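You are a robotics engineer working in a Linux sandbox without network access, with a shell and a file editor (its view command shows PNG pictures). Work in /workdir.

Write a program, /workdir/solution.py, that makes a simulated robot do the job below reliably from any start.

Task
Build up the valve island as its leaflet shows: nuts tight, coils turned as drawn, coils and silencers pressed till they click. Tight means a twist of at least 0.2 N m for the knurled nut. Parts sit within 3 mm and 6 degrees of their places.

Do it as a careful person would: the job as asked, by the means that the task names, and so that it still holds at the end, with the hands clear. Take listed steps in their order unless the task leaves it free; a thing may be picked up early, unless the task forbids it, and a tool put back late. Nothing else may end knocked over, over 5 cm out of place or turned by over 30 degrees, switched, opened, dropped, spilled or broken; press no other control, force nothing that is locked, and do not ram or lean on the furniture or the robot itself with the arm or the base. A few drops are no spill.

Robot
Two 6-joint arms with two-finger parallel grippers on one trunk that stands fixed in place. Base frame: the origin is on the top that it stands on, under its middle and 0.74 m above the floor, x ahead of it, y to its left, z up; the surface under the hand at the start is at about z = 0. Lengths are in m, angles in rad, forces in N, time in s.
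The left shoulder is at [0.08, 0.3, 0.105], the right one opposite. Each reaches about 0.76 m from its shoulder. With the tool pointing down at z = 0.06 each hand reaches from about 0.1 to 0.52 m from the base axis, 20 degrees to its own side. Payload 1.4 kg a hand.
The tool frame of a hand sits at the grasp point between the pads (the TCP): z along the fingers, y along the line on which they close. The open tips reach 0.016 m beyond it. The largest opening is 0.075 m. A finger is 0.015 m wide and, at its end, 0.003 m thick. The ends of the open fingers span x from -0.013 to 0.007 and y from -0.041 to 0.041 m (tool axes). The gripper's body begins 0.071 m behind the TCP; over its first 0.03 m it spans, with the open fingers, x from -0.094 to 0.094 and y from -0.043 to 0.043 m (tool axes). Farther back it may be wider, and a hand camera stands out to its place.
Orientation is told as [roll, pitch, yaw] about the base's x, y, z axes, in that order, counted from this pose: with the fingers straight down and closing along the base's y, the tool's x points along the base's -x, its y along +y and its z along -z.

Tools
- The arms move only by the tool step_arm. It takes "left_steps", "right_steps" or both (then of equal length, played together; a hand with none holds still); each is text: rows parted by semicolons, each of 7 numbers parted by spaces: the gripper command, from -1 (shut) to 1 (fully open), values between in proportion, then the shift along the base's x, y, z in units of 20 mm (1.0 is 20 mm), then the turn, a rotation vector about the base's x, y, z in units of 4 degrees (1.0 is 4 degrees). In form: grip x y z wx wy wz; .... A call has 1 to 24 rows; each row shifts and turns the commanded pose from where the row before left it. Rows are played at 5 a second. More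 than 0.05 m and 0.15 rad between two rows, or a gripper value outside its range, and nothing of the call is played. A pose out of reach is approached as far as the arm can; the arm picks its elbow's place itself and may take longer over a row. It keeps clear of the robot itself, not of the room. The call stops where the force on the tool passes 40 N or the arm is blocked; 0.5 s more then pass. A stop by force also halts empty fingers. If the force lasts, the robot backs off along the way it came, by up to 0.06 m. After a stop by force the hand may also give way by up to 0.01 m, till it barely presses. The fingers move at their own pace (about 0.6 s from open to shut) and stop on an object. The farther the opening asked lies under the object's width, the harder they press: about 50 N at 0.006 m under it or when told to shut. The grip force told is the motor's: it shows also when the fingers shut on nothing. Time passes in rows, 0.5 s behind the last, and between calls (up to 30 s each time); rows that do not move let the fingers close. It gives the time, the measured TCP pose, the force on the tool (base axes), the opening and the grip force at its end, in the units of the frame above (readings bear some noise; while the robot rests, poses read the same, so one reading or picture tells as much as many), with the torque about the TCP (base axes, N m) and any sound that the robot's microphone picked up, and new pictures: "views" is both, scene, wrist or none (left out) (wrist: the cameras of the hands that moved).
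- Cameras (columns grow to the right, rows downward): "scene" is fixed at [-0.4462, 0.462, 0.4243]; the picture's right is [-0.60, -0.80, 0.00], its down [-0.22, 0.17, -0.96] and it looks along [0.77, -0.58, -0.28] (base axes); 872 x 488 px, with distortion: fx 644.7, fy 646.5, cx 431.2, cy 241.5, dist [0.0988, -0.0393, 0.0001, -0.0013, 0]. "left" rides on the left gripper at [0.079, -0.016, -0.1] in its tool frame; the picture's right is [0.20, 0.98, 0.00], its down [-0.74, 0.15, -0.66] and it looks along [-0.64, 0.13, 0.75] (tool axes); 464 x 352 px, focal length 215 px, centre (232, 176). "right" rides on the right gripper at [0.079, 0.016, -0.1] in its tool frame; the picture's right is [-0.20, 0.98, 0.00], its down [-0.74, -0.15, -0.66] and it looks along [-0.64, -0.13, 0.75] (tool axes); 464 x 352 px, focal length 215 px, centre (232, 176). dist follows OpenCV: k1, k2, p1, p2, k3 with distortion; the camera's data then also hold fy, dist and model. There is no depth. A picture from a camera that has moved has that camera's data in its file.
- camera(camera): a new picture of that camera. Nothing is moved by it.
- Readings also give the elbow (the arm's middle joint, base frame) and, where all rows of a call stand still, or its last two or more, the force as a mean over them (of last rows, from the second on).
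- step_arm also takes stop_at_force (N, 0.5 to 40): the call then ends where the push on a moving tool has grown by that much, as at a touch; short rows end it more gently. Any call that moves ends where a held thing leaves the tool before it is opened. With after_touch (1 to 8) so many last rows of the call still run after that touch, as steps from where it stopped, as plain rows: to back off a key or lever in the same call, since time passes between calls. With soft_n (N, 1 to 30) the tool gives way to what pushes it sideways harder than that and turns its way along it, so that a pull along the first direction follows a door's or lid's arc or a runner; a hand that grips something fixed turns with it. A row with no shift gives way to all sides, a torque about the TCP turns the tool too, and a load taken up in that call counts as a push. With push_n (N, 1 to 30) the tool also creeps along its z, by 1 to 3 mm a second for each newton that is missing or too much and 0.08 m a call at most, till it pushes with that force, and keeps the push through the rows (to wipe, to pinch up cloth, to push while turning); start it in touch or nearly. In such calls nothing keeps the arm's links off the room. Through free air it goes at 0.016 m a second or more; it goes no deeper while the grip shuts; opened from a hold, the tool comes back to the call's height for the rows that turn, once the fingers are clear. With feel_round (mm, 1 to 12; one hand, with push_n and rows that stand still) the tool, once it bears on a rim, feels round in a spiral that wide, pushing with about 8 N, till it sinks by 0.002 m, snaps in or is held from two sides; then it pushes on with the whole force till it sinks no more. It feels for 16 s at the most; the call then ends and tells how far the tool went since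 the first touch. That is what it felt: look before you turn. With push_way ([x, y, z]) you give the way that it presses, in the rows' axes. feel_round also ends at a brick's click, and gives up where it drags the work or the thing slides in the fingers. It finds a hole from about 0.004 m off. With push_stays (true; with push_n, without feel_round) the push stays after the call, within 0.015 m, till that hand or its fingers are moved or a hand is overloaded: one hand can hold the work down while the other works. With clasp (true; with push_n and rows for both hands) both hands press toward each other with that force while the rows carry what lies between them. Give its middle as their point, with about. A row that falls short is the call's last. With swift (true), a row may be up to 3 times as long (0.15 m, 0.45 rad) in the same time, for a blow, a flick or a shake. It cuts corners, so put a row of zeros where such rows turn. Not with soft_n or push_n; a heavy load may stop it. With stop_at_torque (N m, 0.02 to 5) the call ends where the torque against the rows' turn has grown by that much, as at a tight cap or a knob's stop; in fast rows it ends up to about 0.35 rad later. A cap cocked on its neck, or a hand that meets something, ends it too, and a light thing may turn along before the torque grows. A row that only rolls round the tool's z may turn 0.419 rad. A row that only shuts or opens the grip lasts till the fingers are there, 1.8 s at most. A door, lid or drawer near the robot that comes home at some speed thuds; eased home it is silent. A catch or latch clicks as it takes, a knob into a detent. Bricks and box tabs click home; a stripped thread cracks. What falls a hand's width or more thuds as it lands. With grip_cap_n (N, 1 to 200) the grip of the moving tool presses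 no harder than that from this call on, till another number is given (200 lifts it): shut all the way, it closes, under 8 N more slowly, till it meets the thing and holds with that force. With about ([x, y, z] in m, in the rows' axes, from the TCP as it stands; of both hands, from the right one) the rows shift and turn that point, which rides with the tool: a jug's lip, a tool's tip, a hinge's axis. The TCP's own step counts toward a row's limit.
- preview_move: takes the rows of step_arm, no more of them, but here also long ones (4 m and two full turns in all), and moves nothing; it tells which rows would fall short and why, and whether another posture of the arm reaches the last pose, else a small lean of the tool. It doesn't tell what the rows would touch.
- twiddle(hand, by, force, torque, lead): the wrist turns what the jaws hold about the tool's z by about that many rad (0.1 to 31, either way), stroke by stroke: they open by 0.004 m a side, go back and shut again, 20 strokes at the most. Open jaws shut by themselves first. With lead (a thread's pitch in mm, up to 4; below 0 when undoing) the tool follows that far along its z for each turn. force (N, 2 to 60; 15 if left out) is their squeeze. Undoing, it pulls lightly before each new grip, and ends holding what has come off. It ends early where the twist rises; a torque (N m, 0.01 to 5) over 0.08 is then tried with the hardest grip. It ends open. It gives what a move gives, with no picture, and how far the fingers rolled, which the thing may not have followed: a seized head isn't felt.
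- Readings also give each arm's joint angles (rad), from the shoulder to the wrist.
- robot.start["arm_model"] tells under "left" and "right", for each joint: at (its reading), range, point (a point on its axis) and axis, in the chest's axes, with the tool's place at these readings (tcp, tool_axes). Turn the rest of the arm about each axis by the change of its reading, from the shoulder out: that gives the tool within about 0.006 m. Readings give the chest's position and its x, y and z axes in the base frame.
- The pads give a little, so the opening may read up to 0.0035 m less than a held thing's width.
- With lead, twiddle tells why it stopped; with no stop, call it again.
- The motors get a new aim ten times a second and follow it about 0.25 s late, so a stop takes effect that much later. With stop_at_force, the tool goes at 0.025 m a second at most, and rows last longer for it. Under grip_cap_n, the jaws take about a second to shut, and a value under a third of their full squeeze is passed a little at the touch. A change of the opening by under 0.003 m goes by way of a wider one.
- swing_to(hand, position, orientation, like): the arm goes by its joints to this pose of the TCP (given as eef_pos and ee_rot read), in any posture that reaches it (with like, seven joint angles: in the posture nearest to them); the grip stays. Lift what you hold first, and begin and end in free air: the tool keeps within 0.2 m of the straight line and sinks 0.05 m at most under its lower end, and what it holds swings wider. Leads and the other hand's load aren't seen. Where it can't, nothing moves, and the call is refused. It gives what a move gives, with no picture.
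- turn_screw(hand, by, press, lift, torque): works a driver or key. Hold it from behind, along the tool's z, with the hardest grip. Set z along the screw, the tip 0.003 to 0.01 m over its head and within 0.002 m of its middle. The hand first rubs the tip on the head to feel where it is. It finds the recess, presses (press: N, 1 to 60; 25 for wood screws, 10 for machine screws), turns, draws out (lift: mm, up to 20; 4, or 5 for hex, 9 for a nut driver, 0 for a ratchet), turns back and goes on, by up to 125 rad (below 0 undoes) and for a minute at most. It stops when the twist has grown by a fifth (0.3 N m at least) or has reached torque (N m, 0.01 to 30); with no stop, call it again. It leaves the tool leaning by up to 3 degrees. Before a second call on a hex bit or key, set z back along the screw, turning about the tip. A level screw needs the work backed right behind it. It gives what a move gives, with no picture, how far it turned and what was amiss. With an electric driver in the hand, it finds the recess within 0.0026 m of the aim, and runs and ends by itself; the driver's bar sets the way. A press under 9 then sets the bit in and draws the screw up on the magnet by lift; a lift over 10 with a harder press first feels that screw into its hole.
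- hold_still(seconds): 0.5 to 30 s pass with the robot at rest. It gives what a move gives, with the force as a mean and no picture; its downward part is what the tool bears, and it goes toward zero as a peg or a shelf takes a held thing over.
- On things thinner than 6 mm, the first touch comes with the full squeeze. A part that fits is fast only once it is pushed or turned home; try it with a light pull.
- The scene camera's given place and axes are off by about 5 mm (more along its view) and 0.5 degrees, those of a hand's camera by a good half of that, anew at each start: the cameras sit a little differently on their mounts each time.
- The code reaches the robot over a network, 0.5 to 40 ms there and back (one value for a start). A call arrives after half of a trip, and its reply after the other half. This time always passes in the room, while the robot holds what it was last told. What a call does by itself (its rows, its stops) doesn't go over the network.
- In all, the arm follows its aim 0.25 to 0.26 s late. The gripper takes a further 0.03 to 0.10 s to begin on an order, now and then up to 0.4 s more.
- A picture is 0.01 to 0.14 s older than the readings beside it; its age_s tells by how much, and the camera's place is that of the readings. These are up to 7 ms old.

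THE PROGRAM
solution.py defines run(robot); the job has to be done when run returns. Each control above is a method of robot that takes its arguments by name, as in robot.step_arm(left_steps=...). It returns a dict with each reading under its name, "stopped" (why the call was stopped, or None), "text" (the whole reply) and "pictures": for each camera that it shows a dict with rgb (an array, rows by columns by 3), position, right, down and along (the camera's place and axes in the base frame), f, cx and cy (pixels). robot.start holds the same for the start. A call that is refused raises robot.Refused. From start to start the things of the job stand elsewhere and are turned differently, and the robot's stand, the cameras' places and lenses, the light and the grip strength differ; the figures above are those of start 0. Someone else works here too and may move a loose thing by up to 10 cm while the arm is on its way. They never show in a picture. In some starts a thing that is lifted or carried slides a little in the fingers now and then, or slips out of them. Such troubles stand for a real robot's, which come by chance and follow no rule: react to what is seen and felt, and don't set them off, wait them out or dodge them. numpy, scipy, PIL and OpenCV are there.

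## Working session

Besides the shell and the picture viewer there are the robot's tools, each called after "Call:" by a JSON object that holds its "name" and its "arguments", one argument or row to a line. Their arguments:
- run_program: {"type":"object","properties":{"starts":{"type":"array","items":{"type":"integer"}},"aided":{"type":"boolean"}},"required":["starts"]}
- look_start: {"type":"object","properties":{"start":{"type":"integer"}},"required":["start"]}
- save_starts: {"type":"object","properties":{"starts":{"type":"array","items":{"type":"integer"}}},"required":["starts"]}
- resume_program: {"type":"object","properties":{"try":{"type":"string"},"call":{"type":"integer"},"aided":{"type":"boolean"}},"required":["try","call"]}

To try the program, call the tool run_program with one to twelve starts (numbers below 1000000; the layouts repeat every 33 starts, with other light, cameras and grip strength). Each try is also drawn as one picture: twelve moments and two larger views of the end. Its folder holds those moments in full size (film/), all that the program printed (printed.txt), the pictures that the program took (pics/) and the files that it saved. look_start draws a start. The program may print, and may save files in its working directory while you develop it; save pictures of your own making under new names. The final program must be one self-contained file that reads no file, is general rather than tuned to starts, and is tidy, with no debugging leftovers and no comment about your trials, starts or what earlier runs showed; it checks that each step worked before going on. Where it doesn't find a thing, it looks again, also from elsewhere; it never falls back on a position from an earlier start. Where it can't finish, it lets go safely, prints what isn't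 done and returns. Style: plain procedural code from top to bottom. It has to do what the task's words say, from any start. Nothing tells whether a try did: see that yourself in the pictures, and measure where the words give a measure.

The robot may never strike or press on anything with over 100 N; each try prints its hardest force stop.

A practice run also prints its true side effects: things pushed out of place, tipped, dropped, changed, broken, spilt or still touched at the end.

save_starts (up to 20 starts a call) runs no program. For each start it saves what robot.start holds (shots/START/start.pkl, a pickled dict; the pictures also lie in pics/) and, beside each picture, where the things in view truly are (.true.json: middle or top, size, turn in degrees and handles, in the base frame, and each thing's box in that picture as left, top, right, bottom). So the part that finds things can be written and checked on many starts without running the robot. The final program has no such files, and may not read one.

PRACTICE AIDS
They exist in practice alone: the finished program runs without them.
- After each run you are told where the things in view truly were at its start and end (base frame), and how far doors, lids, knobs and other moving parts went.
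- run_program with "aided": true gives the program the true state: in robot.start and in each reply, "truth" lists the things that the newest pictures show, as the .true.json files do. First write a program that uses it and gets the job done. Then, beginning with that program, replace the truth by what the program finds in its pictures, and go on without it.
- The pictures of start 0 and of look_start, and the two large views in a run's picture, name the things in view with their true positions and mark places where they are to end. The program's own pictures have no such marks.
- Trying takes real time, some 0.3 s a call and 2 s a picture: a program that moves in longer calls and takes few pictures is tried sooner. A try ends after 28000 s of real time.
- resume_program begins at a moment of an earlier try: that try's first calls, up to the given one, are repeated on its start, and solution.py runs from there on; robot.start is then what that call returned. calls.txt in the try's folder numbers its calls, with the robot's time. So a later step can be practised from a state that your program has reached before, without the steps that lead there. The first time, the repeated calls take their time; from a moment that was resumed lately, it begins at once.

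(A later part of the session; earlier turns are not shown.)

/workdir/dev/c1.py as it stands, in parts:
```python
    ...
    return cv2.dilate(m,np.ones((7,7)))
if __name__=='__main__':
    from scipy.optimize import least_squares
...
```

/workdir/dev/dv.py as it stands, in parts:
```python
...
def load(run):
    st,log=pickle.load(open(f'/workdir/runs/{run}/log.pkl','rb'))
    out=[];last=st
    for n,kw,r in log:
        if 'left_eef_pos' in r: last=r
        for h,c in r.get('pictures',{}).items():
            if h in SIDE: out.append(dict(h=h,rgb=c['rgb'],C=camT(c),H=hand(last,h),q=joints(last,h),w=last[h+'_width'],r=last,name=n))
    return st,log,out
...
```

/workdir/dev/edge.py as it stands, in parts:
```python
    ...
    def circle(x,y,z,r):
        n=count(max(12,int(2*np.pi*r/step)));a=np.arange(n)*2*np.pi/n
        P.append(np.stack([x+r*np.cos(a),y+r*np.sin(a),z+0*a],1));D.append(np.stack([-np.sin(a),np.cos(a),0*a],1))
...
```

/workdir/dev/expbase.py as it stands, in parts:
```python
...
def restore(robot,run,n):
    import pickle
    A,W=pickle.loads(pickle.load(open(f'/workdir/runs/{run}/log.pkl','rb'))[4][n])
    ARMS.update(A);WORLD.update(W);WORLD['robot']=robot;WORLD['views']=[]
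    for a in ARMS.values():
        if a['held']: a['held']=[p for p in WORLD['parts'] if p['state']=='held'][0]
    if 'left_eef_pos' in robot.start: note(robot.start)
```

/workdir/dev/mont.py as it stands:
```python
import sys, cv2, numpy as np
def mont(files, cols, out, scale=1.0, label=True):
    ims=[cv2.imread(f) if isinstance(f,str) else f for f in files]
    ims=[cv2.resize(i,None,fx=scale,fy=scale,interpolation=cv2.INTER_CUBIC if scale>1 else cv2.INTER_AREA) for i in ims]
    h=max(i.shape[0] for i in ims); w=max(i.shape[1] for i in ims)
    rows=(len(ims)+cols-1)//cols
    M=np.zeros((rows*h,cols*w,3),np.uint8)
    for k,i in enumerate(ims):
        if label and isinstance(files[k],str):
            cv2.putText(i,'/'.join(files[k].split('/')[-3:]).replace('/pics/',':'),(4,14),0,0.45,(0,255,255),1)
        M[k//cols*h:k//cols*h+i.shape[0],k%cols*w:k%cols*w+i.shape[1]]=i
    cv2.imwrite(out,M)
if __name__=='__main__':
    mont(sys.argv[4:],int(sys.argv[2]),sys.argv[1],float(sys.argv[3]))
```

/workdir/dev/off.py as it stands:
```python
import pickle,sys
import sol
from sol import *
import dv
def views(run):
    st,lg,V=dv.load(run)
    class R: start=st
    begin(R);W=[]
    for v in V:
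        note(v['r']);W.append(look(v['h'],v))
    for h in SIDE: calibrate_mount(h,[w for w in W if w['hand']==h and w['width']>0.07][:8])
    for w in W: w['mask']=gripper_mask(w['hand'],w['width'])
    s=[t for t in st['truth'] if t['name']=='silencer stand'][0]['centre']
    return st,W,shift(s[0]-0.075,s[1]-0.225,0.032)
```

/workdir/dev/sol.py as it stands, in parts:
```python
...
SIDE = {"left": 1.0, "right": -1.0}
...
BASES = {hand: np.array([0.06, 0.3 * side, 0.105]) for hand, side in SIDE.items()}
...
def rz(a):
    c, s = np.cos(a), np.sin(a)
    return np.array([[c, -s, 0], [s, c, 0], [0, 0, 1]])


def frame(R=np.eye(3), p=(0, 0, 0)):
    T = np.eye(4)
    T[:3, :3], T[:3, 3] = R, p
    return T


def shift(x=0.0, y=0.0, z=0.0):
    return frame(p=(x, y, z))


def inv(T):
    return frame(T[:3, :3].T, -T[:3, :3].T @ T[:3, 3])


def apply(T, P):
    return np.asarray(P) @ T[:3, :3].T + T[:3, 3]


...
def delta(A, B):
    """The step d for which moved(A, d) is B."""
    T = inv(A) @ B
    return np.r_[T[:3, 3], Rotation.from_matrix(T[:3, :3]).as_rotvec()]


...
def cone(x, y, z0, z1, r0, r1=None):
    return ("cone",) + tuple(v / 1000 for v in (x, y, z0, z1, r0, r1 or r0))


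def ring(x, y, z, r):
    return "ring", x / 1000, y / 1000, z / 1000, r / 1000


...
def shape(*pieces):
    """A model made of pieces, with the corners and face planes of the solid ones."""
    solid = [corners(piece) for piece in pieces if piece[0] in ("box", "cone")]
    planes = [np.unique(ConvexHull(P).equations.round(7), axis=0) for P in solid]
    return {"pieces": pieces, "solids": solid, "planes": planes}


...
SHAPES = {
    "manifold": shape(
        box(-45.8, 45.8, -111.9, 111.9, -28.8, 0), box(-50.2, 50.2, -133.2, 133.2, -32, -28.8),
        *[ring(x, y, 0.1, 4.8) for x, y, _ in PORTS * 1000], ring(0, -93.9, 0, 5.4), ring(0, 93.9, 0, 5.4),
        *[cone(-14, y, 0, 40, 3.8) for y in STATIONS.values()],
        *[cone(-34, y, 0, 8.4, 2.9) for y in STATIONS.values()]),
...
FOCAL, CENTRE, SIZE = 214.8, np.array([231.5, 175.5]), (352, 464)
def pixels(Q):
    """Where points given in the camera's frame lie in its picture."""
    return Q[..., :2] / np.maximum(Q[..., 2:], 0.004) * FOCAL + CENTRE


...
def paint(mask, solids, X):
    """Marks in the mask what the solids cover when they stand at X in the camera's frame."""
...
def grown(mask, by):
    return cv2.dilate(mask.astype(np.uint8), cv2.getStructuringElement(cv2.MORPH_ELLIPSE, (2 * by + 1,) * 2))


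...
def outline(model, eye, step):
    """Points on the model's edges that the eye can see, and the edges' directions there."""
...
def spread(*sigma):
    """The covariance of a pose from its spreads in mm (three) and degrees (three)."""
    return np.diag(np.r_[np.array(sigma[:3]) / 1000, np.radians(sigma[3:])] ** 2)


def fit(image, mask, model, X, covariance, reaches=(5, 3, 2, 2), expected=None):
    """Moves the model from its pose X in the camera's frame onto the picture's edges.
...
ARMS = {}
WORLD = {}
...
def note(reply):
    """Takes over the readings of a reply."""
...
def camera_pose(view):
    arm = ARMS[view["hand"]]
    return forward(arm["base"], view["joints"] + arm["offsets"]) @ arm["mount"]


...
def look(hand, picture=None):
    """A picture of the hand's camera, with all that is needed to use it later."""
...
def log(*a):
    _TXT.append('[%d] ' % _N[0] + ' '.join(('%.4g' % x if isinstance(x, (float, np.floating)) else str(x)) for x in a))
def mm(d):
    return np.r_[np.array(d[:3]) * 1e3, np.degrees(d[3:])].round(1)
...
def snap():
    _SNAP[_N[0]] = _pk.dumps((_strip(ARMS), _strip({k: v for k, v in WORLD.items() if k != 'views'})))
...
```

Call:
{"name": "resume_program", "arguments": {
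  "try": "runs/008_start9",
  "call": 193,
  "aided": true
}}

```text
start 9: the program ran to its end; ended at 527 s after 45 calls; force stops 0; side effects: air nut is still touched; picture: runs/009_start9/film.png
truly, at the start (base frame, m): blue valve middle [0.267, 0.205, 0.026], turned -99.0 degrees; yellow valve middle [0.195, 0.296, 0.026], turned 73.0 degrees; red valve middle [0.394, 0.347, 0.026], turned 171.0 degrees; knurled nut middle [0.379, -0.11, 0.008], turned -50.0 degrees; solenoid coil middle [0.401, -0.181, 0.013], turned -57.0 degrees; knurled nut middle [0.232, -0.239, 0.008], turned -76.0 degrees; solenoid coil middle [0.173, -0.199, 0.013], turned 64.0 degrees; solenoid coil middle [0.191, -0.413, 0.013], turned -109.0 degrees; silencer middle [0.175, 0.041, 0.022], turned 65.0 degrees; silencer middle [0.476, 0.231, 0.022], turned -29.0 degrees; silencer stand middle [0.365, 0.205, 0.009], turned -90.0 degrees; leaflet middle [0.591, -0.126, 0.133], turned -97.0 degrees; notebook middle [0.64, 0.45, 0.007], turned -82.0 degrees
truly, at the end (base frame, m): blue valve middle [0.29, 0.031, 0.058], turned -90.0 degrees; yellow valve middle [0.195, 0.296, 0.026], turned 73.0 degrees; red valve middle [0.394, 0.347, 0.026], turned 171.0 degrees; solenoid coil middle [0.401, -0.181, 0.013], turned -57.0 degrees; knurled nut middle [0.276, 0.03, 0.068], turned -49.0 degrees; solenoid coil middle [0.173, -0.199, 0.013], turned 64.0 degrees; solenoid coil middle [0.191, -0.413, 0.013], turned -109.0 degrees; silencer middle [0.175, 0.041, 0.022], turned 65.0 degrees; silencer middle [0.476, 0.231, 0.022], turned -29.0 degrees; silencer stand middle [0.365, 0.205, 0.009], turned -90.0 degrees; leaflet middle [0.591, -0.126, 0.133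], turned -97.0 degrees
```

```bash
cd /workdir && d=$(ls -d runs/* | tail -1); sed 's/  */ /g' $d/log.txt | grep -v -E 'play right (1|23) .*w 0.03' | cut -c1-240 | head -60
```

```text
[3] play right 1 {'grip_cap_n': 30} lag [-0.5 -0.7 1.9 -0.2 0. -0.3] F [-0.6 -2. 0.1] T [-0.11 0.07 0.01] w 0.0252 25.7
[4] <step_arm> {'stopped': 'stopped in row 3 (right hand): the torque grew by the amount asked; the commanded pose is now the measured one', 'stopped in row 3 (right hand)': 'the torque grew by the amount asked; the commanded pose is now th
[4] play right 12 {'stop_at_torque': 0.15} lag [ 2. -3.1 2. -0.2 -0.2 83.2] F [1.7 3.6 2. ] T [-0.03 0.06 -0.21] w 0.0252 26
[4] >>> 30 0.15 0.135 turned 0.1678
[5] TRUTH [('knurled nut', [-0.014, 0.05, 0.036], -37.0, 0, [0.06, 0.076])]
[8] play right 1 {'grip_cap_n': 30} lag [-0.3 -0.7 -1.3 -0.1 -0. 0.8] F [2.7 3.9 1.5] T [-0.11 0.1 -0.01] w 0.0254 25.7
[9] <step_arm> {'stopped': 'stopped in row 8 (right hand): the torque grew by the amount asked; the commanded pose is now the measured one', 'stopped in row 8 (right hand)': 'the torque grew by the amount asked; the commanded pose is now th
[9] play right 12 {'stop_at_torque': 0.25} lag [ 1.6 -1. -1.1 0.2 -0.3 18. ] F [-0.2 3. 3.9] T [ 0.11 -0.13 -0.09] w 0.0249 30
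[9] >>> 30 0.25 0.05 turned 0.2857
[10] TRUTH [('knurled nut', [-0.014, 0.05, 0.036], -37.0, 0, [0.06, 0.076])]
[13] play right 1 {'grip_cap_n': 40} lag [-0.8 -0.5 -0.4 -0. 0.1 0. ] F [-1. -2.5 0.1] T [ 0.13 -0.09 0.04] w 0.0251 35.5
[14] <step_arm> {'stopped': 'stopped in row 7 (right hand): the torque grew by the amount asked; the commanded pose is now the measured one', 'stopped in row 7 (right hand)': 'the torque grew by the amount asked; the commanded pose is now t
[14] play right 12 {'stop_at_torque': 0.25} lag [ 0.6 -1.4 -0.7 0. -0.1 19.7] F [-1.2 -0.3 -0.1] T [ 0.02 -0.07 -0.02] w 0.0248 34.8
[14] >>> 40 0.25 0.05 turned 0.2568
[15] TRUTH [('knurled nut', [-0.014, 0.05, 0.036], -38.0, 0, [0.06, 0.076])]
[18] play right 1 {'grip_cap_n': 40} lag [-0.3 -0.7 -0.9 -0. 0.2 0.1] F [ 0.1 -0.6 0.1] T [ 0.17 -0.08 0.05] w 0.0252 35.8
[19] play right 12 {'stop_at_torque': 0.3} lag [ 1.6 -0.7 -0.4 0.3 -0.6 2.3] F [-1.3 0.5 -0.1] T [-0.13 -0.27 0.39] w 0.0249 34.8
[19] >>> 40 0.3 0.135 turned 1.58
[20] TRUTH [('knurled nut', [-0.014, 0.05, 0.036], -39.0, 0, [0.06, 0.076])]
[23] play right 1 {'grip_cap_n': 200} lag [ 0.1 -0.4 -0.7 -0. 0.3 0.2] F [2.8 2.8 2.1] T [0.13 0.07 0.07] w 0.0249 53.2
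[24] <step_arm> {'stopped': 'stopped in row 3 (right hand): the torque grew by the amount asked; the commanded pose is now the measured one', 'stopped in row 3 (right hand)': 'the torque grew by the amount asked; the commanded pose is now t
[24] play right 12 {'stop_at_torque': 0.3} lag [-0.4 -2. -0.7 0.2 0.3 19.9] F [-0.1 -0.9 0.7] T [ 0.13 -0.16 0.03] w 0.0249 53.3
[24] >>> 200 0.3 0.03 turned 0.01291
[25] TRUTH [('knurled nut', [-0.014, 0.05, 0.036], -40.0, 0, [0.06, 0.076])]
[28] play right 1 {'grip_cap_n': 200} lag [ 0.5 -0.7 0.1 -0.2 -0.1 0.1] F [ 1.5 -0.3 0.4] T [-0.16 0.19 0. ] w 0.0249 53.3
[29] <step_arm> {'stopped': 'stopped in row 2 (right hand): the torque grew by the amount asked; the commanded pose is now the measured one', 'stopped in row 2 (right hand)': 'the torque grew by the amount asked; the commanded pose is now t
[29] play right 12 {'stop_at_torque': 0.3} lag [ 2.6 -2.9 -0.1 -0.3 -0.2 90.1] F [0.3 4.6 3.1] T [-0.15 0.08 -0.25] w 0.0248 52.8
[29] >>> 200 0.3 0.135 turned 0.04677
[30] TRUTH [('knurled nut', [-0.014, 0.05, 0.036], -41.0, 0, [0.06, 0.076])]
[33] play right 1 {'grip_cap_n': 200} lag [ 0.4 -0.7 0.3 -0. 0.1 1.3] F [1.1 2.7 1.4] T [-0.16 0.13 0. ] w 0.0249 53.4
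[34] play right 12 {'stop_at_torque': 2} lag [ 2.4 -0.7 0. 0.2 -0.2 4.9] F [-1.1 0. 1. ] T [-0.06 0.01 0.41] w 0.0248 53.3
[34] >>> 200 2 0.05 turned 0.5148
[35] TRUTH [('knurled nut', [-0.014, 0.05, 0.036], -48.0, 0, [0.06, 0.076])]
[38] play right 1 {'grip_cap_n': 200} lag [-0.6 -0.7 -1.2 -0. -0. 1.3] F [-1.7 -3.1 -0.4] T [ 0.1 -0.04 -0.01] w 0.0249 53.2
[39] play right 12 {'stop_at_torque': 2} lag [10.8 -0.1 -0.6 0.4 -2.9 2.4] F [5.4 6.8 3.7] T [-0.08 0. 0.14] w 0.0229 52.6
[39] >>> 200 2 0.135 turned 1.578
[40] TRUTH [('knurled nut', [-0.014, 0.05, 0.036], -49.0, 0, [0.06, 0.076])]
[43] play right 1 {'grip_cap_n': 200} lag [-0.5 -0.5 -0.6 0.1 0. 1.2] F [-0.6 -2.2 0.7] T [ 0.19 -0.05 0.07] w 0.0248 52.7
[44] <step_arm> {'stopped': 'stopped in row 12 (right hand): the held thing left the tool; the commanded pose is now the measured one', 'stopped in row 12 (right hand)': 'the held thing left the tool; the commanded pose is now the measured 
[44] play right 12 {'stop_at_torque': 2} lag [22.2 2. -0.7 0.8 -5.4 4.2] F [ 1.2 0.1 -0.2] T [ 0.03 -0.01 -0.02] w 0 40.9
[44] >>> 200 2 0.135 turned 1.546
[45] TRUTH [('knurled nut', [-0.014, 0.05, 0.036], -49.0, 0, [0.06, 0.076])]
[45] real s 44.46 cpu 0.6642
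```

```bash
cd /workdir
ls shots/6/pics; python3 dev/mont.py /tmp/m.jpg 3 1.0 shots/6/pics/*scene.png shots/6/pics/*left.png shots/6/pics/*right.png
```

```text
000_left.json
000_left.png
000_left.true.json
000_right.json
000_right.png
000_right.true.json
000_scene.json
000_scene.png
000_scene.true.json
```

View /tmp/m.jpg

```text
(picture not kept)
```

```bash
cd /workdir/dev && cat > t3.py <<'E'
import json,glob
from sol import *
def truth(s):
    seen={}
    for g in glob.glob(f'/workdir/shots/{s}/pics/*.true.json'):
        d=json.load(open(g));d=d if isinstance(d,list) else d.get('things',d)
        for t in d: seen[(t['name'],tuple(t['centre']))]=t
    return list(seen.values())
if __name__=='__main__':
  ims=[]
  for s in range(20):
    T=truth(s);im=np.full((300,520,3),255,np.uint8)
    px=lambda P:np.c_[260-P[:,1]*340,285-P[:,0]*340].astype(np.int32)
    for t in T:
        if s==6 and t['name']=='leaflet': print(t)
        sz=t['size'];P=np.array([[-1,-1],[1,-1],[1,1],[-1,1]])*np.array(sz[:2])/2@rz(np.radians(t['yaw']))[:2,:2].T+t['centre'][:2]
        c={'blue':(255,0,0),'yellow':(0,200,220),'red':(0,0,255),'knurled':(150,150,150),'solenoid':(0,0,0),'silencer':(0,120,180)}.get(t['name'].split()[0],(0,160,0))
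        cv2.polylines(im,[px(P)],True,c,1 if c==(0,160,0) or 'stand' in t['name'] else 2)
        if 'stand' in t['name'] and s!=6: cv2.polylines(im,[px(np.array([[-1,-1],[1,-1],[1,1],[-1,1]])*(.05,.133)+t['centre'][:2]-(.075,.225))],True,(200,0,200),1)
    for p in ((0,0),(.06,.3),(.06,-.3)): cv2.circle(im,tuple(px(np.array([p]))[0].tolist()),14,(90,90,90),1)
    cv2.putText(im,str(s),(5,20),0,.7,(0,0,0),2);im[0]=0;im[:,0]=0;ims.append(im)
  cv2.imwrite('/tmp/m.png',np.vstack([np.hstack(ims[i:i+4]) for i in range(0,20,4)]))
E
python3 t3.py
```

```text
{'name': 'leaflet', 'centre': [0.645, -0.267, 0.076], 'size': [0.42, 0.193, 0.265], 'yaw': 168.0, 'tilt': 99, 'foot_top_z': [-0.04, 0.191]}
```

View /tmp/m.png

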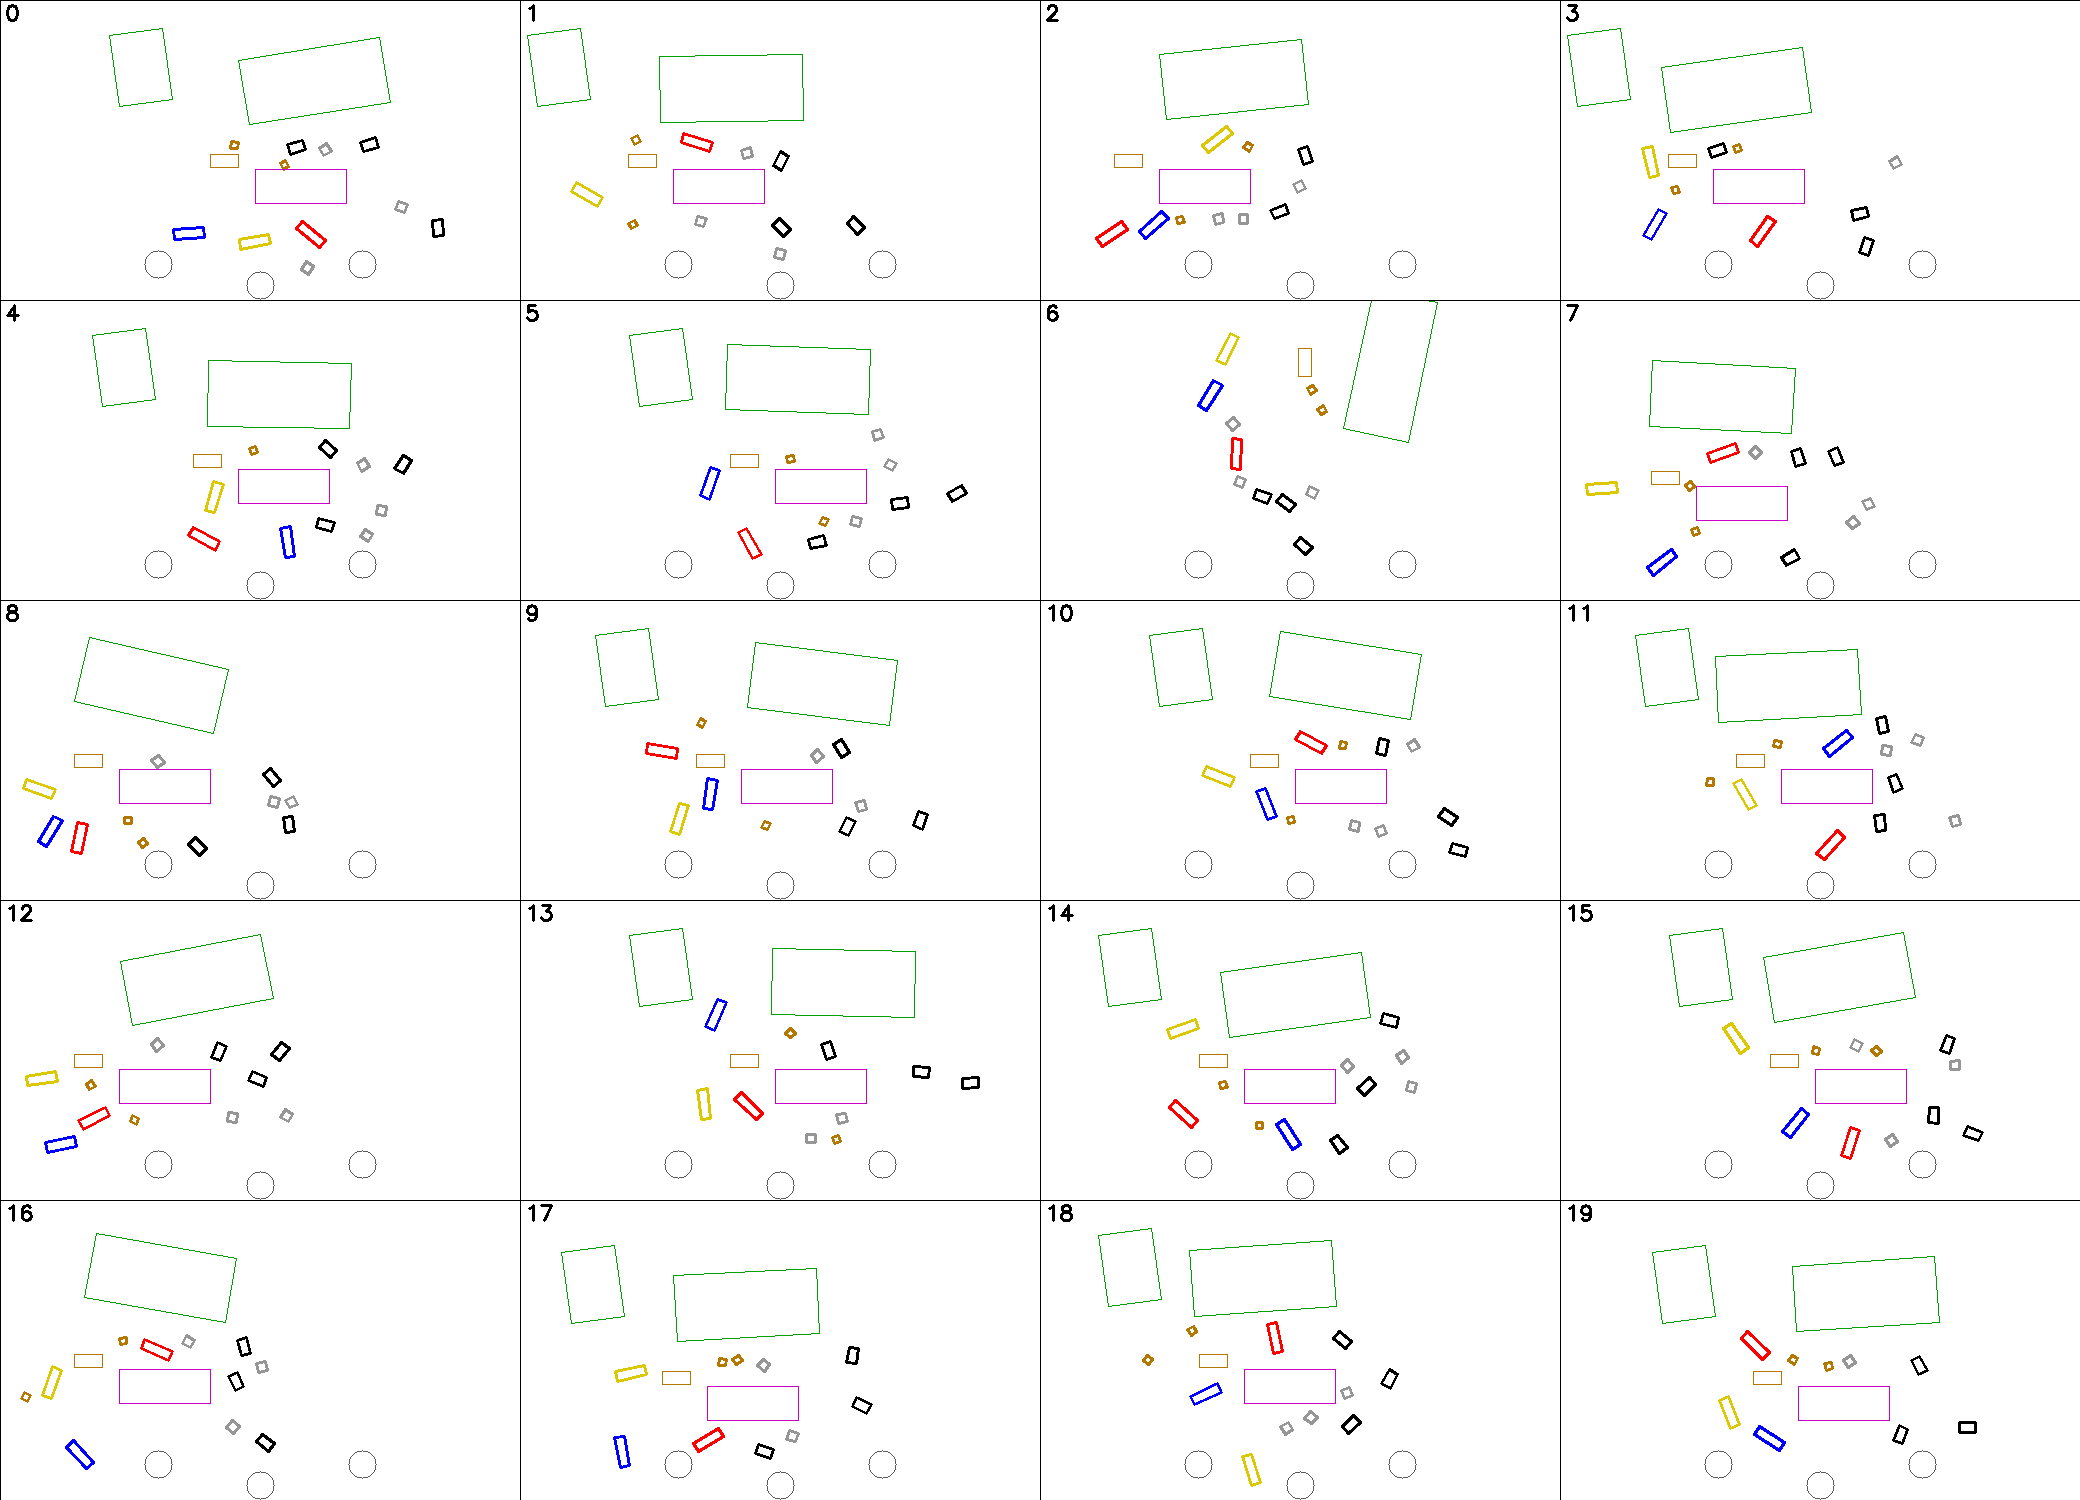

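```bash
cd /workdir/dev && cat > t4.py <<'E'
from t3 import *
import pickle
ims=[]
for s in range(20):
    if s==6: continue
    st=pickle.load(open(f'../shots/{s}/start.pkl','rb'));c=st['pictures']['scene']
    t=[t for t in truth(s) if t['name']=='leaflet'][0]
    L=frame(rz(np.radians(t['yaw']+90)),t['centre'][:2]+[0])
    P=apply(L,np.array([[-.0965,-.21,0],[-.0965,.21,0],[.038,.21,.265],[.038,-.21,.265],[.0965,.21,0],[.0965,-.21,0]]))
    R=np.array([c['right'],c['down'],c['along']]);Q=(P-c['position'])@R.T
    uv=cv2.projectPoints(Q,np.zeros(3),np.zeros(3),np.array([[c['f'],0,c['cx']],[0,c.get('fy',c['f']),c['cy']],[0,0,1]]),np.array(c.get('dist',[0]*5),float))[0][:,0]
    im=np.ascontiguousarray(c['rgb'][:,:,::-1])
    for p in uv: cv2.circle(im,tuple(p.round().astype(int).tolist()),2,(0,0,255),-1)
    m=uv.mean(0);r=np.ptp(uv,axis=0).max()*.7
    d=apply(inv(L),c['position'])
    ims.append((abs(np.arctan2(d[1],-d[0])),cv2.resize(cv2.getRectSubPix(im,(int(2*r),int(2*r)),tuple(m.tolist())),(400,400))))
ims.sort(key=lambda a:-a[0])
cv2.imwrite('/tmp/m.jpg',np.hstack([a[1] for a in ims[:4]]))
E
python3 t4.py
```

```text
(no output)
```

View /tmp/m.jpg

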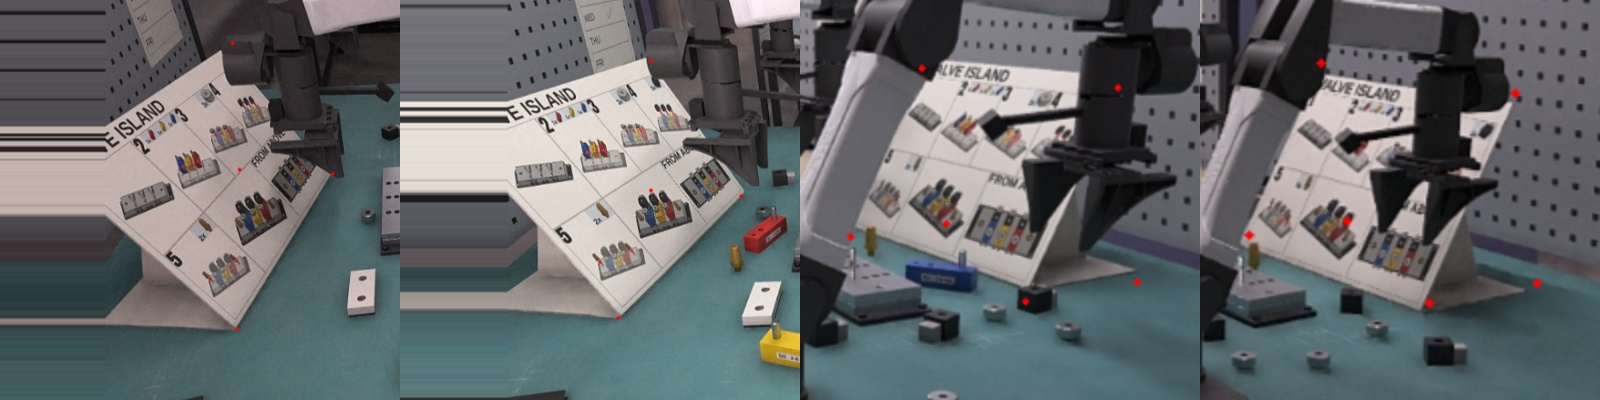

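```bash
cd /workdir && ls runs/008_start9/pics | grep png | tr '\n' ' ' | cut -c1-1500; python3 - <<'E'
import cv2,glob,numpy as np
def crop(f,x,y,r=36): return cv2.resize(cv2.imread(f)[y-r:y+r,x-r:x+r],None,fx=6,fy=6,interpolation=cv2.INTER_CUBIC)
A=sorted(glob.glob('runs/008_start9/pics/*right.png'));B=sorted(glob.glob('runs/006_start1/pics/*left.png'))
print(len(A),len(B))
import pickle
for run in ('008_start9','006_start1'):
    L=pickle.load(open(f'runs/{run}/log.pkl','rb'))[1]
    print([n for n,name,kw,r in L if name=='camera'])
E
```

```text
000_left.png 000_right.png 000_scene.png 004_right.png 006_right.png 009_right.png 011_right.png 013_right.png 016_right.png 018_right.png 020_right.png 027_left.png 030_left.png 032_left.png 035_left.png 037_left.png 040_left.png 042_left.png 044_left.png 047_left.png 049_left.png 052_left.png 054_left.png 058_left.png 060_left.png 062_left.png 067_left.png 074_right.png 076_right.png 079_right.png 081_right.png 086_right.png 088_right.png 090_right.png 097_right.png 100_right.png 107_right.png 113_right.png 119_right.png 125_right.png 131_right.png 137_right.png 143_right.png 149_right.png 155_right.png 161_right.png 167_right.png 173_right.png 179_right.png 185_right.png 190_right.png 196_right.png 202_right.png 208_right.png 213_right.png 219_right.png 225_right.png 231_right.png 233_right.png 235_right.png 238_right.png 240_right.png 244_right.png 246_right.png 248_right.png 263_right.png 266_right.png 
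49 77
[3, 5, 7, 9, 11, 13, 15, 17, 22, 24, 26, 28, 30, 32, 34, 36, 38, 40, 43, 45, 48, 50, 52, 56, 61, 63, 66, 68, 72, 74, 76, 82, 85, 90, 95, 100, 105, 110, 115, 120, 125, 130, 135, 140, 145, 150, 155, 160, 165, 170, 175, 180, 185, 190, 196, 198, 200, 203, 205, 208, 210, 212, 227, 230]
[3, 5, 7, 9, 11, 13, 15, 17, 20, 22, 25, 27, 30, 32, 34, 36, 38, 42, 44, 46, 49, 51, 54, 56, 58, 60, 62, 64, 66, 68, 70, 72, 74, 77, 79, 81, 84, 86, 89, 91, 93, 95, 97, 99, 101, 103, 105, 107, 109, 111, 113, 115, 117, 119, 121, 123, 125, 128, 131, 133, 136, 138, 141, 143, 145, 147, 149, 151, 153, 155, 157, 159, 161, 163, 165, 168]
```

```bash
cd /workdir && python3 - <<'E'
import cv2,glob,numpy as np
def crop(f,x,y,r=36): return cv2.resize(np.clip(cv2.imread(f)[y-r:y+r,x-r:x+r]*1.3,0,255).astype(np.uint8),None,fx=5,fy=5,interpolation=cv2.INTER_CUBIC)
a='runs/008_start9/pics/%03d_right.png';B=sorted(glob.glob('runs/006_start1/pics/*left.png'))
r1=[crop(a%74,250,112),crop(a%76,243,135),crop(a%79,238,172),crop(a%88,238,172),crop(a%97,238,172)]
r2=[crop(B[19],220,98),crop(B[20],225,120),crop(B[21],232,160),crop(B[25],232,160),crop(B[32],230,152)]
cv2.imwrite('/tmp/m.jpg',np.vstack([np.hstack(r1),np.hstack(r2)]))
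E
```

```text
(no output)
```

View /tmp/m.jpg

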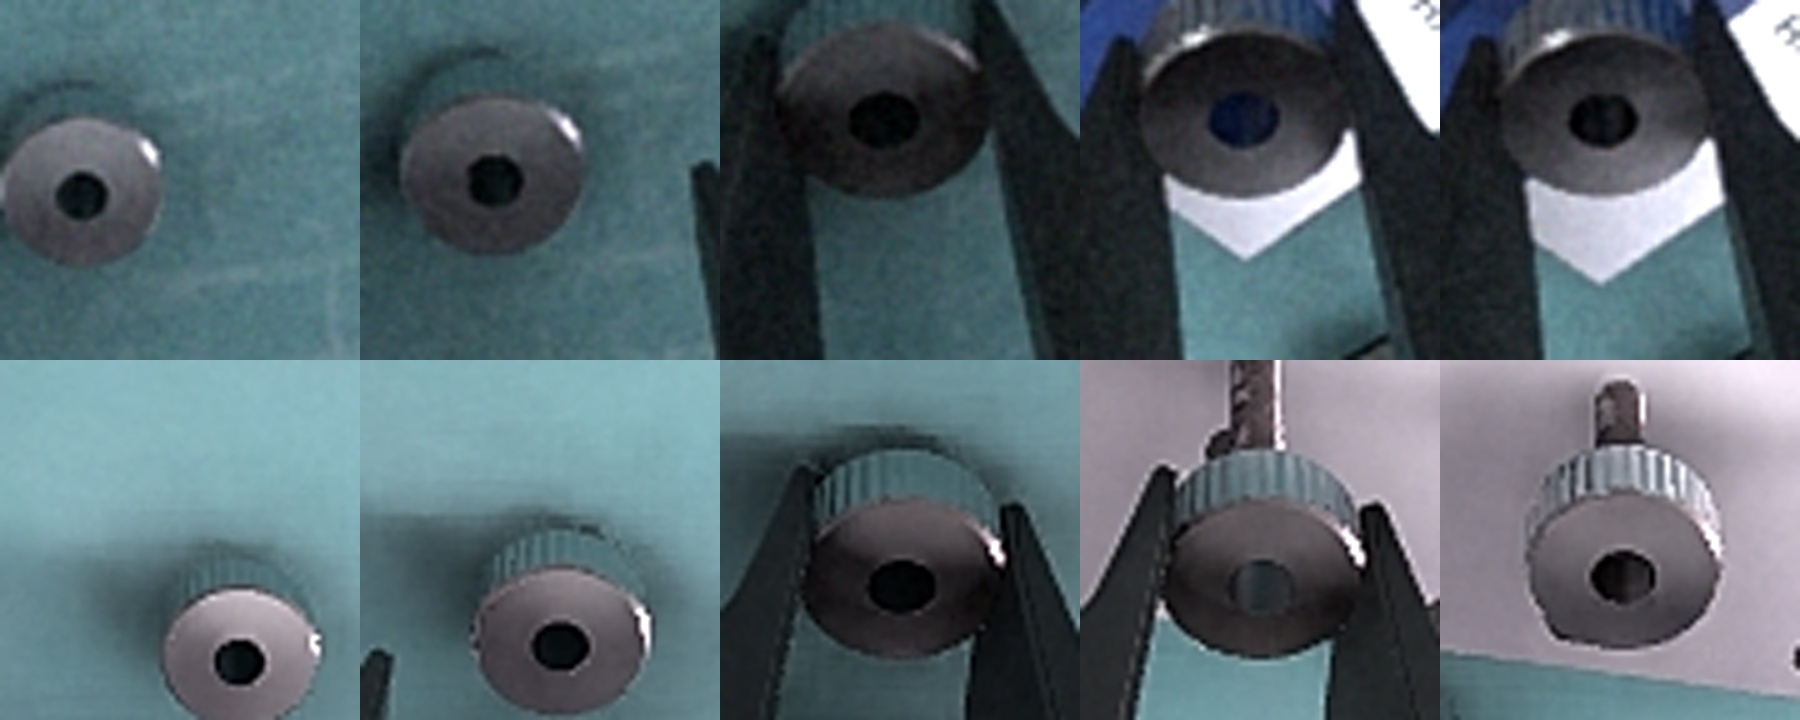

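```bash
cd /workdir/dev && cat >> off.py <<'E'
import glob
def runviews(run):
    st,L,A,W,S=pickle.load(open(f'/workdir/runs/{run}/log.pkl','rb'))
    ARMS.update(A);WORLD.update(W)
    for h in SIDE: ARMS[h].setdefault('base',BASES[h])
    files=sorted((f for f in glob.glob(f'/workdir/runs/{run}/pics/*.png') if '/000_' not in f),key=lambda f:int(f.split('/')[-1].split('_')[0]));V={};note(st)
    for n,name,kw,r in L:
        if 'left_eef_pos' in r: note(r)
        if name=='camera':
            f=files.pop(0)
            if kw['camera'] in SIDE: V[n]=look(kw['camera'],{'rgb':cv2.imread(f)[:,:,::-1]});V[n]['truth']=r.get('truth')
    return st,V
E
cat > t5.py <<'E'
from off import *
from scipy.optimize import minimize
data={'nut':[],'silencer':[],'coil':[]}
for run,items in (('006_start1',[(68,'nut',(-14,-50,35.4)),(70,'nut',(-14,-50,34.1)),(72,'nut',(-14,-50,33)),(77,'nut',(-14,-50,32.8)),(159,'silencer',(0,94,-11)),(168,'silencer',(0,94,-11))]),('008_start9',[(150,'nut',(-14,50,28)),(170,'nut',(-14,50,28)),(196,'nut',(-14,50,28)),(208,'nut',(-14,50,28)),(227,'nut',(-14,50,28)),(230,'nut',(-14,50,28)),(230,'coil',(28,50.5,28))])):
    st,V=runviews(run)
    for n,k,p in items:
        v=V[n];C=camera_pose(v);m=v['mask'].copy()
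        for q in WORLD['parts']:
            if q['state']=='placed' and not(run[2]=='6' and q['kind']=='valve'): m|=grown(paint(np.zeros(SIZE,np.uint8),SHAPES[q['kind']]['solids'],inv(C)@q['pose']),3)
        f=fit(v['image'],m,SHAPES['manifold'],inv(C)@WORLD['manifold'],spread(3,3,3,1,1,1),(8,5,3,2,2))
        data[k].append((v,f['pose']@shift(*np.array(p)/1000)));print(run,n,k,round(f['score'],2),f['count'])
pickle.dump(data,open('t5.pkl','wb'))
E
python3 t5.py; cat > t6.py <<'E'
from off import *
data=pickle.load(open('t5.pkl','rb'))
def draw(v,X,model,z):
    uv=pixels(apply(X,outline(model,inv(X)[:3,3],0.0015)[0]));c=pixels(apply(X,(0,0,z))).round().astype(int);r=40;k=4
    im=cv2.resize(np.clip(v['rgb'][c[1]-r:c[1]+r,c[0]-r:c[0]+r,::-1]*1.4,0,255).astype(np.uint8),None,fx=k,fy=k,interpolation=cv2.INTER_CUBIC)
    for p in uv: cv2.circle(im,tuple(((p-c+r+.5)*k-.5).round().astype(int).tolist()),1,(0,255,0),-1)
    return im
nut=shape(cone(0,0,0,6,8),cone(0,0,6,15,12.7),ring(0,0,16,4))
ims=[]
for k,model,z in (('nut',nut,.01),('silencer',SHAPES['silencer'],.025)):
  for v,X in data[k]:
    ims.append(draw(v,X,model,z));f=fit(v['image'],v['mask'],model,X,spread(5,5,5,.3,.3,.01),(3,2,2));print(k,mm(delta(X,f['pose'])),round(f['score'],2))
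cv2.imwrite('/tmp/m.jpg',np.vstack([np.hstack(ims[:6]),np.hstack(ims[6:12])]))
E
python3 t6.py
```

```text
006_start1 68 nut 0.76 641
006_start1 70 nut 0.79 621
006_start1 72 nut 0.8 634
006_start1 77 nut 0.89 589
006_start1 159 silencer 0.69 504
006_start1 168 silencer 0.79 591
008_start9 150 nut 0.84 584
008_start9 170 nut 0.84 587
008_start9 196 nut 0.9 303
008_start9 208 nut 0.89 389
008_start9 227 nut 0.85 440
008_start9 230 nut 0.86 417
008_start9 230 coil 0.86 417
nut [-3.7 -0.7  4.5  0.  -0.   0. ] 0.89
nut [-3.5 -0.8  4.8 -0.   0.  -0. ] 0.89
nut [-3.5 -0.6  4.7 -0.   0.  -0. ] 0.85
nut [-2.5 -2.7  7.9  0.  -0.  -0. ] 0.92
nut [-2.   1.2  4.9  0.   0.  -0. ] 0.94
nut [-1.6  1.   4.5  0.   0.  -0. ] 0.85
nut [ 2.2 -2.1  5.3  0.  -0.   0. ] 0.83
nut [-2.4  0.5  4.6 -0.   0.   0. ] 0.86
nut [-3.4  0.8  3.9  0.  -0.   0. ] 0.89
nut [-3.2  0.6  4.8 -0.   0.  -0. ] 0.91
silencer [ 1.5  0.4 -2.4  0.  -0.   0. ] 0.68
silencer [-0.4 -0.  -0.  -0.   0.   0. ] 0.75
```

View /tmp/m.jpg

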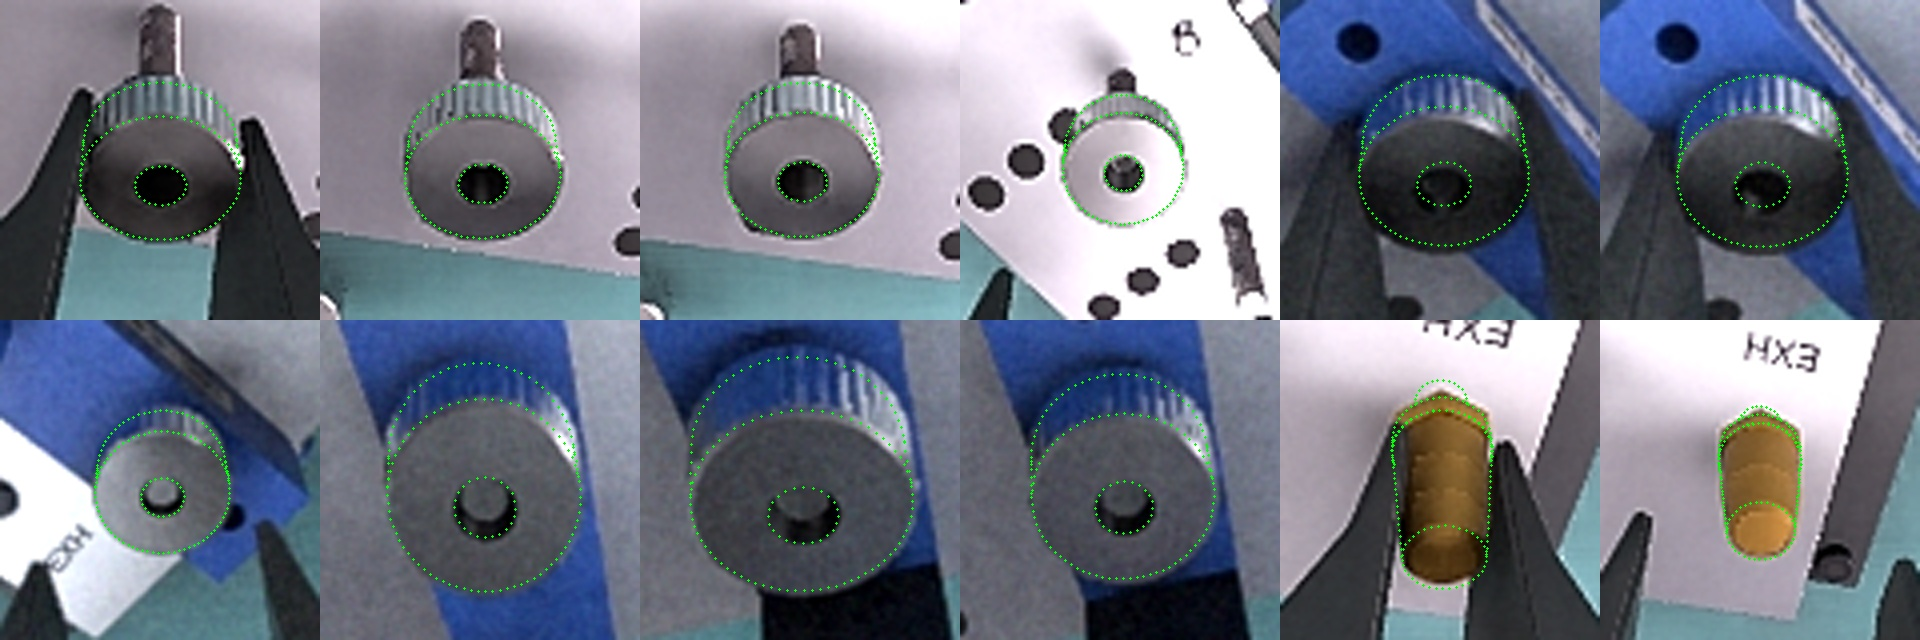

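```bash
cd /workdir/dev && cat > t6.py <<'E'
from off import *
data=pickle.load(open('t5.pkl','rb'))
res=[]
for R,z0,z1,r in itertools.product((12.9,13,13.1),(5,5.5,6),(15,15.5,16),(4,4.15)):
    nut=shape(cone(0,0,0,z0,7),cone(0,0,z0,z1,R),ring(0,0,16,r));D=[];S=[]
    for v,X in data['nut']:
        f=fit(v['image'],v['mask'],nut,X,spread(5,5,5,.3,.3,.01),(3,2,2));D.append(apply(inv(X),f['pose'][:3,3])@X[:3,:3].T*1e3);S.append(f['score'])
    res.append((np.sqrt(np.mean(np.square(D))*3),np.mean(S),R,z0,z1,r,np.mean(D,0),np.std(D,0)))
for r in sorted(res,key=lambda r:r[0])[:6]: print(np.array(r[:6]),*r[6:])
res=[]
for r0,r1,z1 in itertools.product((8.3,8.7),(6,6.2,6.4),(43,43.5,44)):
    m=shape(cone(0, 0, 0, 12, 4.9), cone(0, 0, 12, 16.5, 8.8), cone(0, 0, 16.5, z1, r0, r1));D=[];S=[]
    for v,X in data['silencer']:
        X=X@shift(z=-.0005)
        f=fit(v['image'],v['mask'],m,X,spread(5,5,5,.3,.3,.01),(3,2,2));D.append(apply(inv(X),f['pose'][:3,3])@X[:3,:3].T*1e3);S.append(f['score'])
    res.append((np.sqrt(np.mean(np.square(D))*3),np.mean(S),r0,r1,z1,np.ravel(D)))
for r in sorted(res,key=lambda r:r[0])[:6]: print(np.array(r[:5]),*r[5:])
E
python3 t6.py; python3 - <<'E'
import sys;sys.path.insert(0,'/workdir/dev')
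from t3 import *
print({t['name']:t['size'] for t in truth(1)})
import pickle,json
best=[]
for s in range(20):
    d=json.load(open(f'/workdir/shots/{s}/pics/000_scene.true.json'));d=d if isinstance(d,list) else d.get('things',d)
    for t in d:
        b=[v for k,v in t.items() if 'box' in k][0]
        best.append((t['name'],b[2]-b[0],s,b))
ims=[]
for n in ('knurled nut','silencer'):
  for _,w,s,b in sorted([x for x in best if x[0]==n],key=lambda x:-x[1])[:4]:
    im=cv2.imread(f'/workdir/shots/{s}/pics/000_scene.png');ims.append(cv2.resize(cv2.getRectSubPix(im,(60,60),((b[0]+b[2])/2,(b[1]+b[3])/2)),None,fx=4,fy=4,interpolation=cv2.INTER_CUBIC))
cv2.imwrite('/tmp/m.jpg',np.hstack(ims))
E
```

```text
[ 0.5722  0.8233 13.1     5.5    16.      4.15  ] [ 0.0317 -0.0957 -0.093 ] [0.1398 0.3795 0.3809]
[ 0.5897  0.8154 13.      5.     16.      4.    ] [ 0.0506  0.0166 -0.2423] [0.1666 0.3572 0.3618]
[ 0.6009  0.8318 13.      5.     16.      4.15  ] [ 0.0455  0.0182 -0.1429] [0.1542 0.3474 0.4403]
[ 0.6081  0.8249 13.1     5.5    16.      4.    ] [ 0.0277 -0.107  -0.1009] [0.1378 0.3925 0.4176]
[ 0.711   0.8697 13.1     5.     15.5     4.15  ] [ 0.0366  0.2325 -0.4017] [0.157  0.3819 0.3439]
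[ 0.7809  0.8664 13.1     5.     15.5     4.    ] [ 0.0436  0.2374 -0.4739] [0.1556 0.3843 0.3938]
[ 0.6418  0.7792  8.7     6.4    43.    ] [ 0.1111  0.4158 -0.5004  0.0538  0.5054  0.3602]
[ 0.734   0.7326  8.3     6.4    43.5   ] [ 0.0453  0.1132  0.4939  0.0808  0.3941 -0.8104]
[ 0.7908  0.7482  8.7     6.4    43.5   ] [ 0.1153  0.1561  0.9348  0.0635  0.2578 -0.5183]
[ 1.0998  0.7748  8.7     6.2    43.    ] [-0.0561  0.4403 -0.8507  0.1037  0.7509 -0.9611]
[ 1.1821  0.7519  8.3     6.4    43.    ] [ 0.0624  0.3594 -0.8336  0.0775  0.6972 -1.2143]
[ 1.302   0.7037  8.3     6.4    44.    ] [-0.0208 -0.1655  1.8232  0.0834  0.0776 -0.1594]
{'yellow valve': [0.028, 0.088, 0.052], 'red valve': [0.028, 0.088, 0.052], 'knurled nut': [0.026, 0.026, 0.016], 'solenoid coil': [0.028, 0.046, 0.026], 'silencer': [0.019, 0.019, 0.044], 'silencer stand': [0.082, 0.038, 0.018], 'leaflet': [0.42, 0.193, 0.265], 'notebook': [0.155, 0.21, 0.013]}Traceback (most recent call last):
  File "<stdin>", line 9, in <module>
IndexError: list index out of range
```

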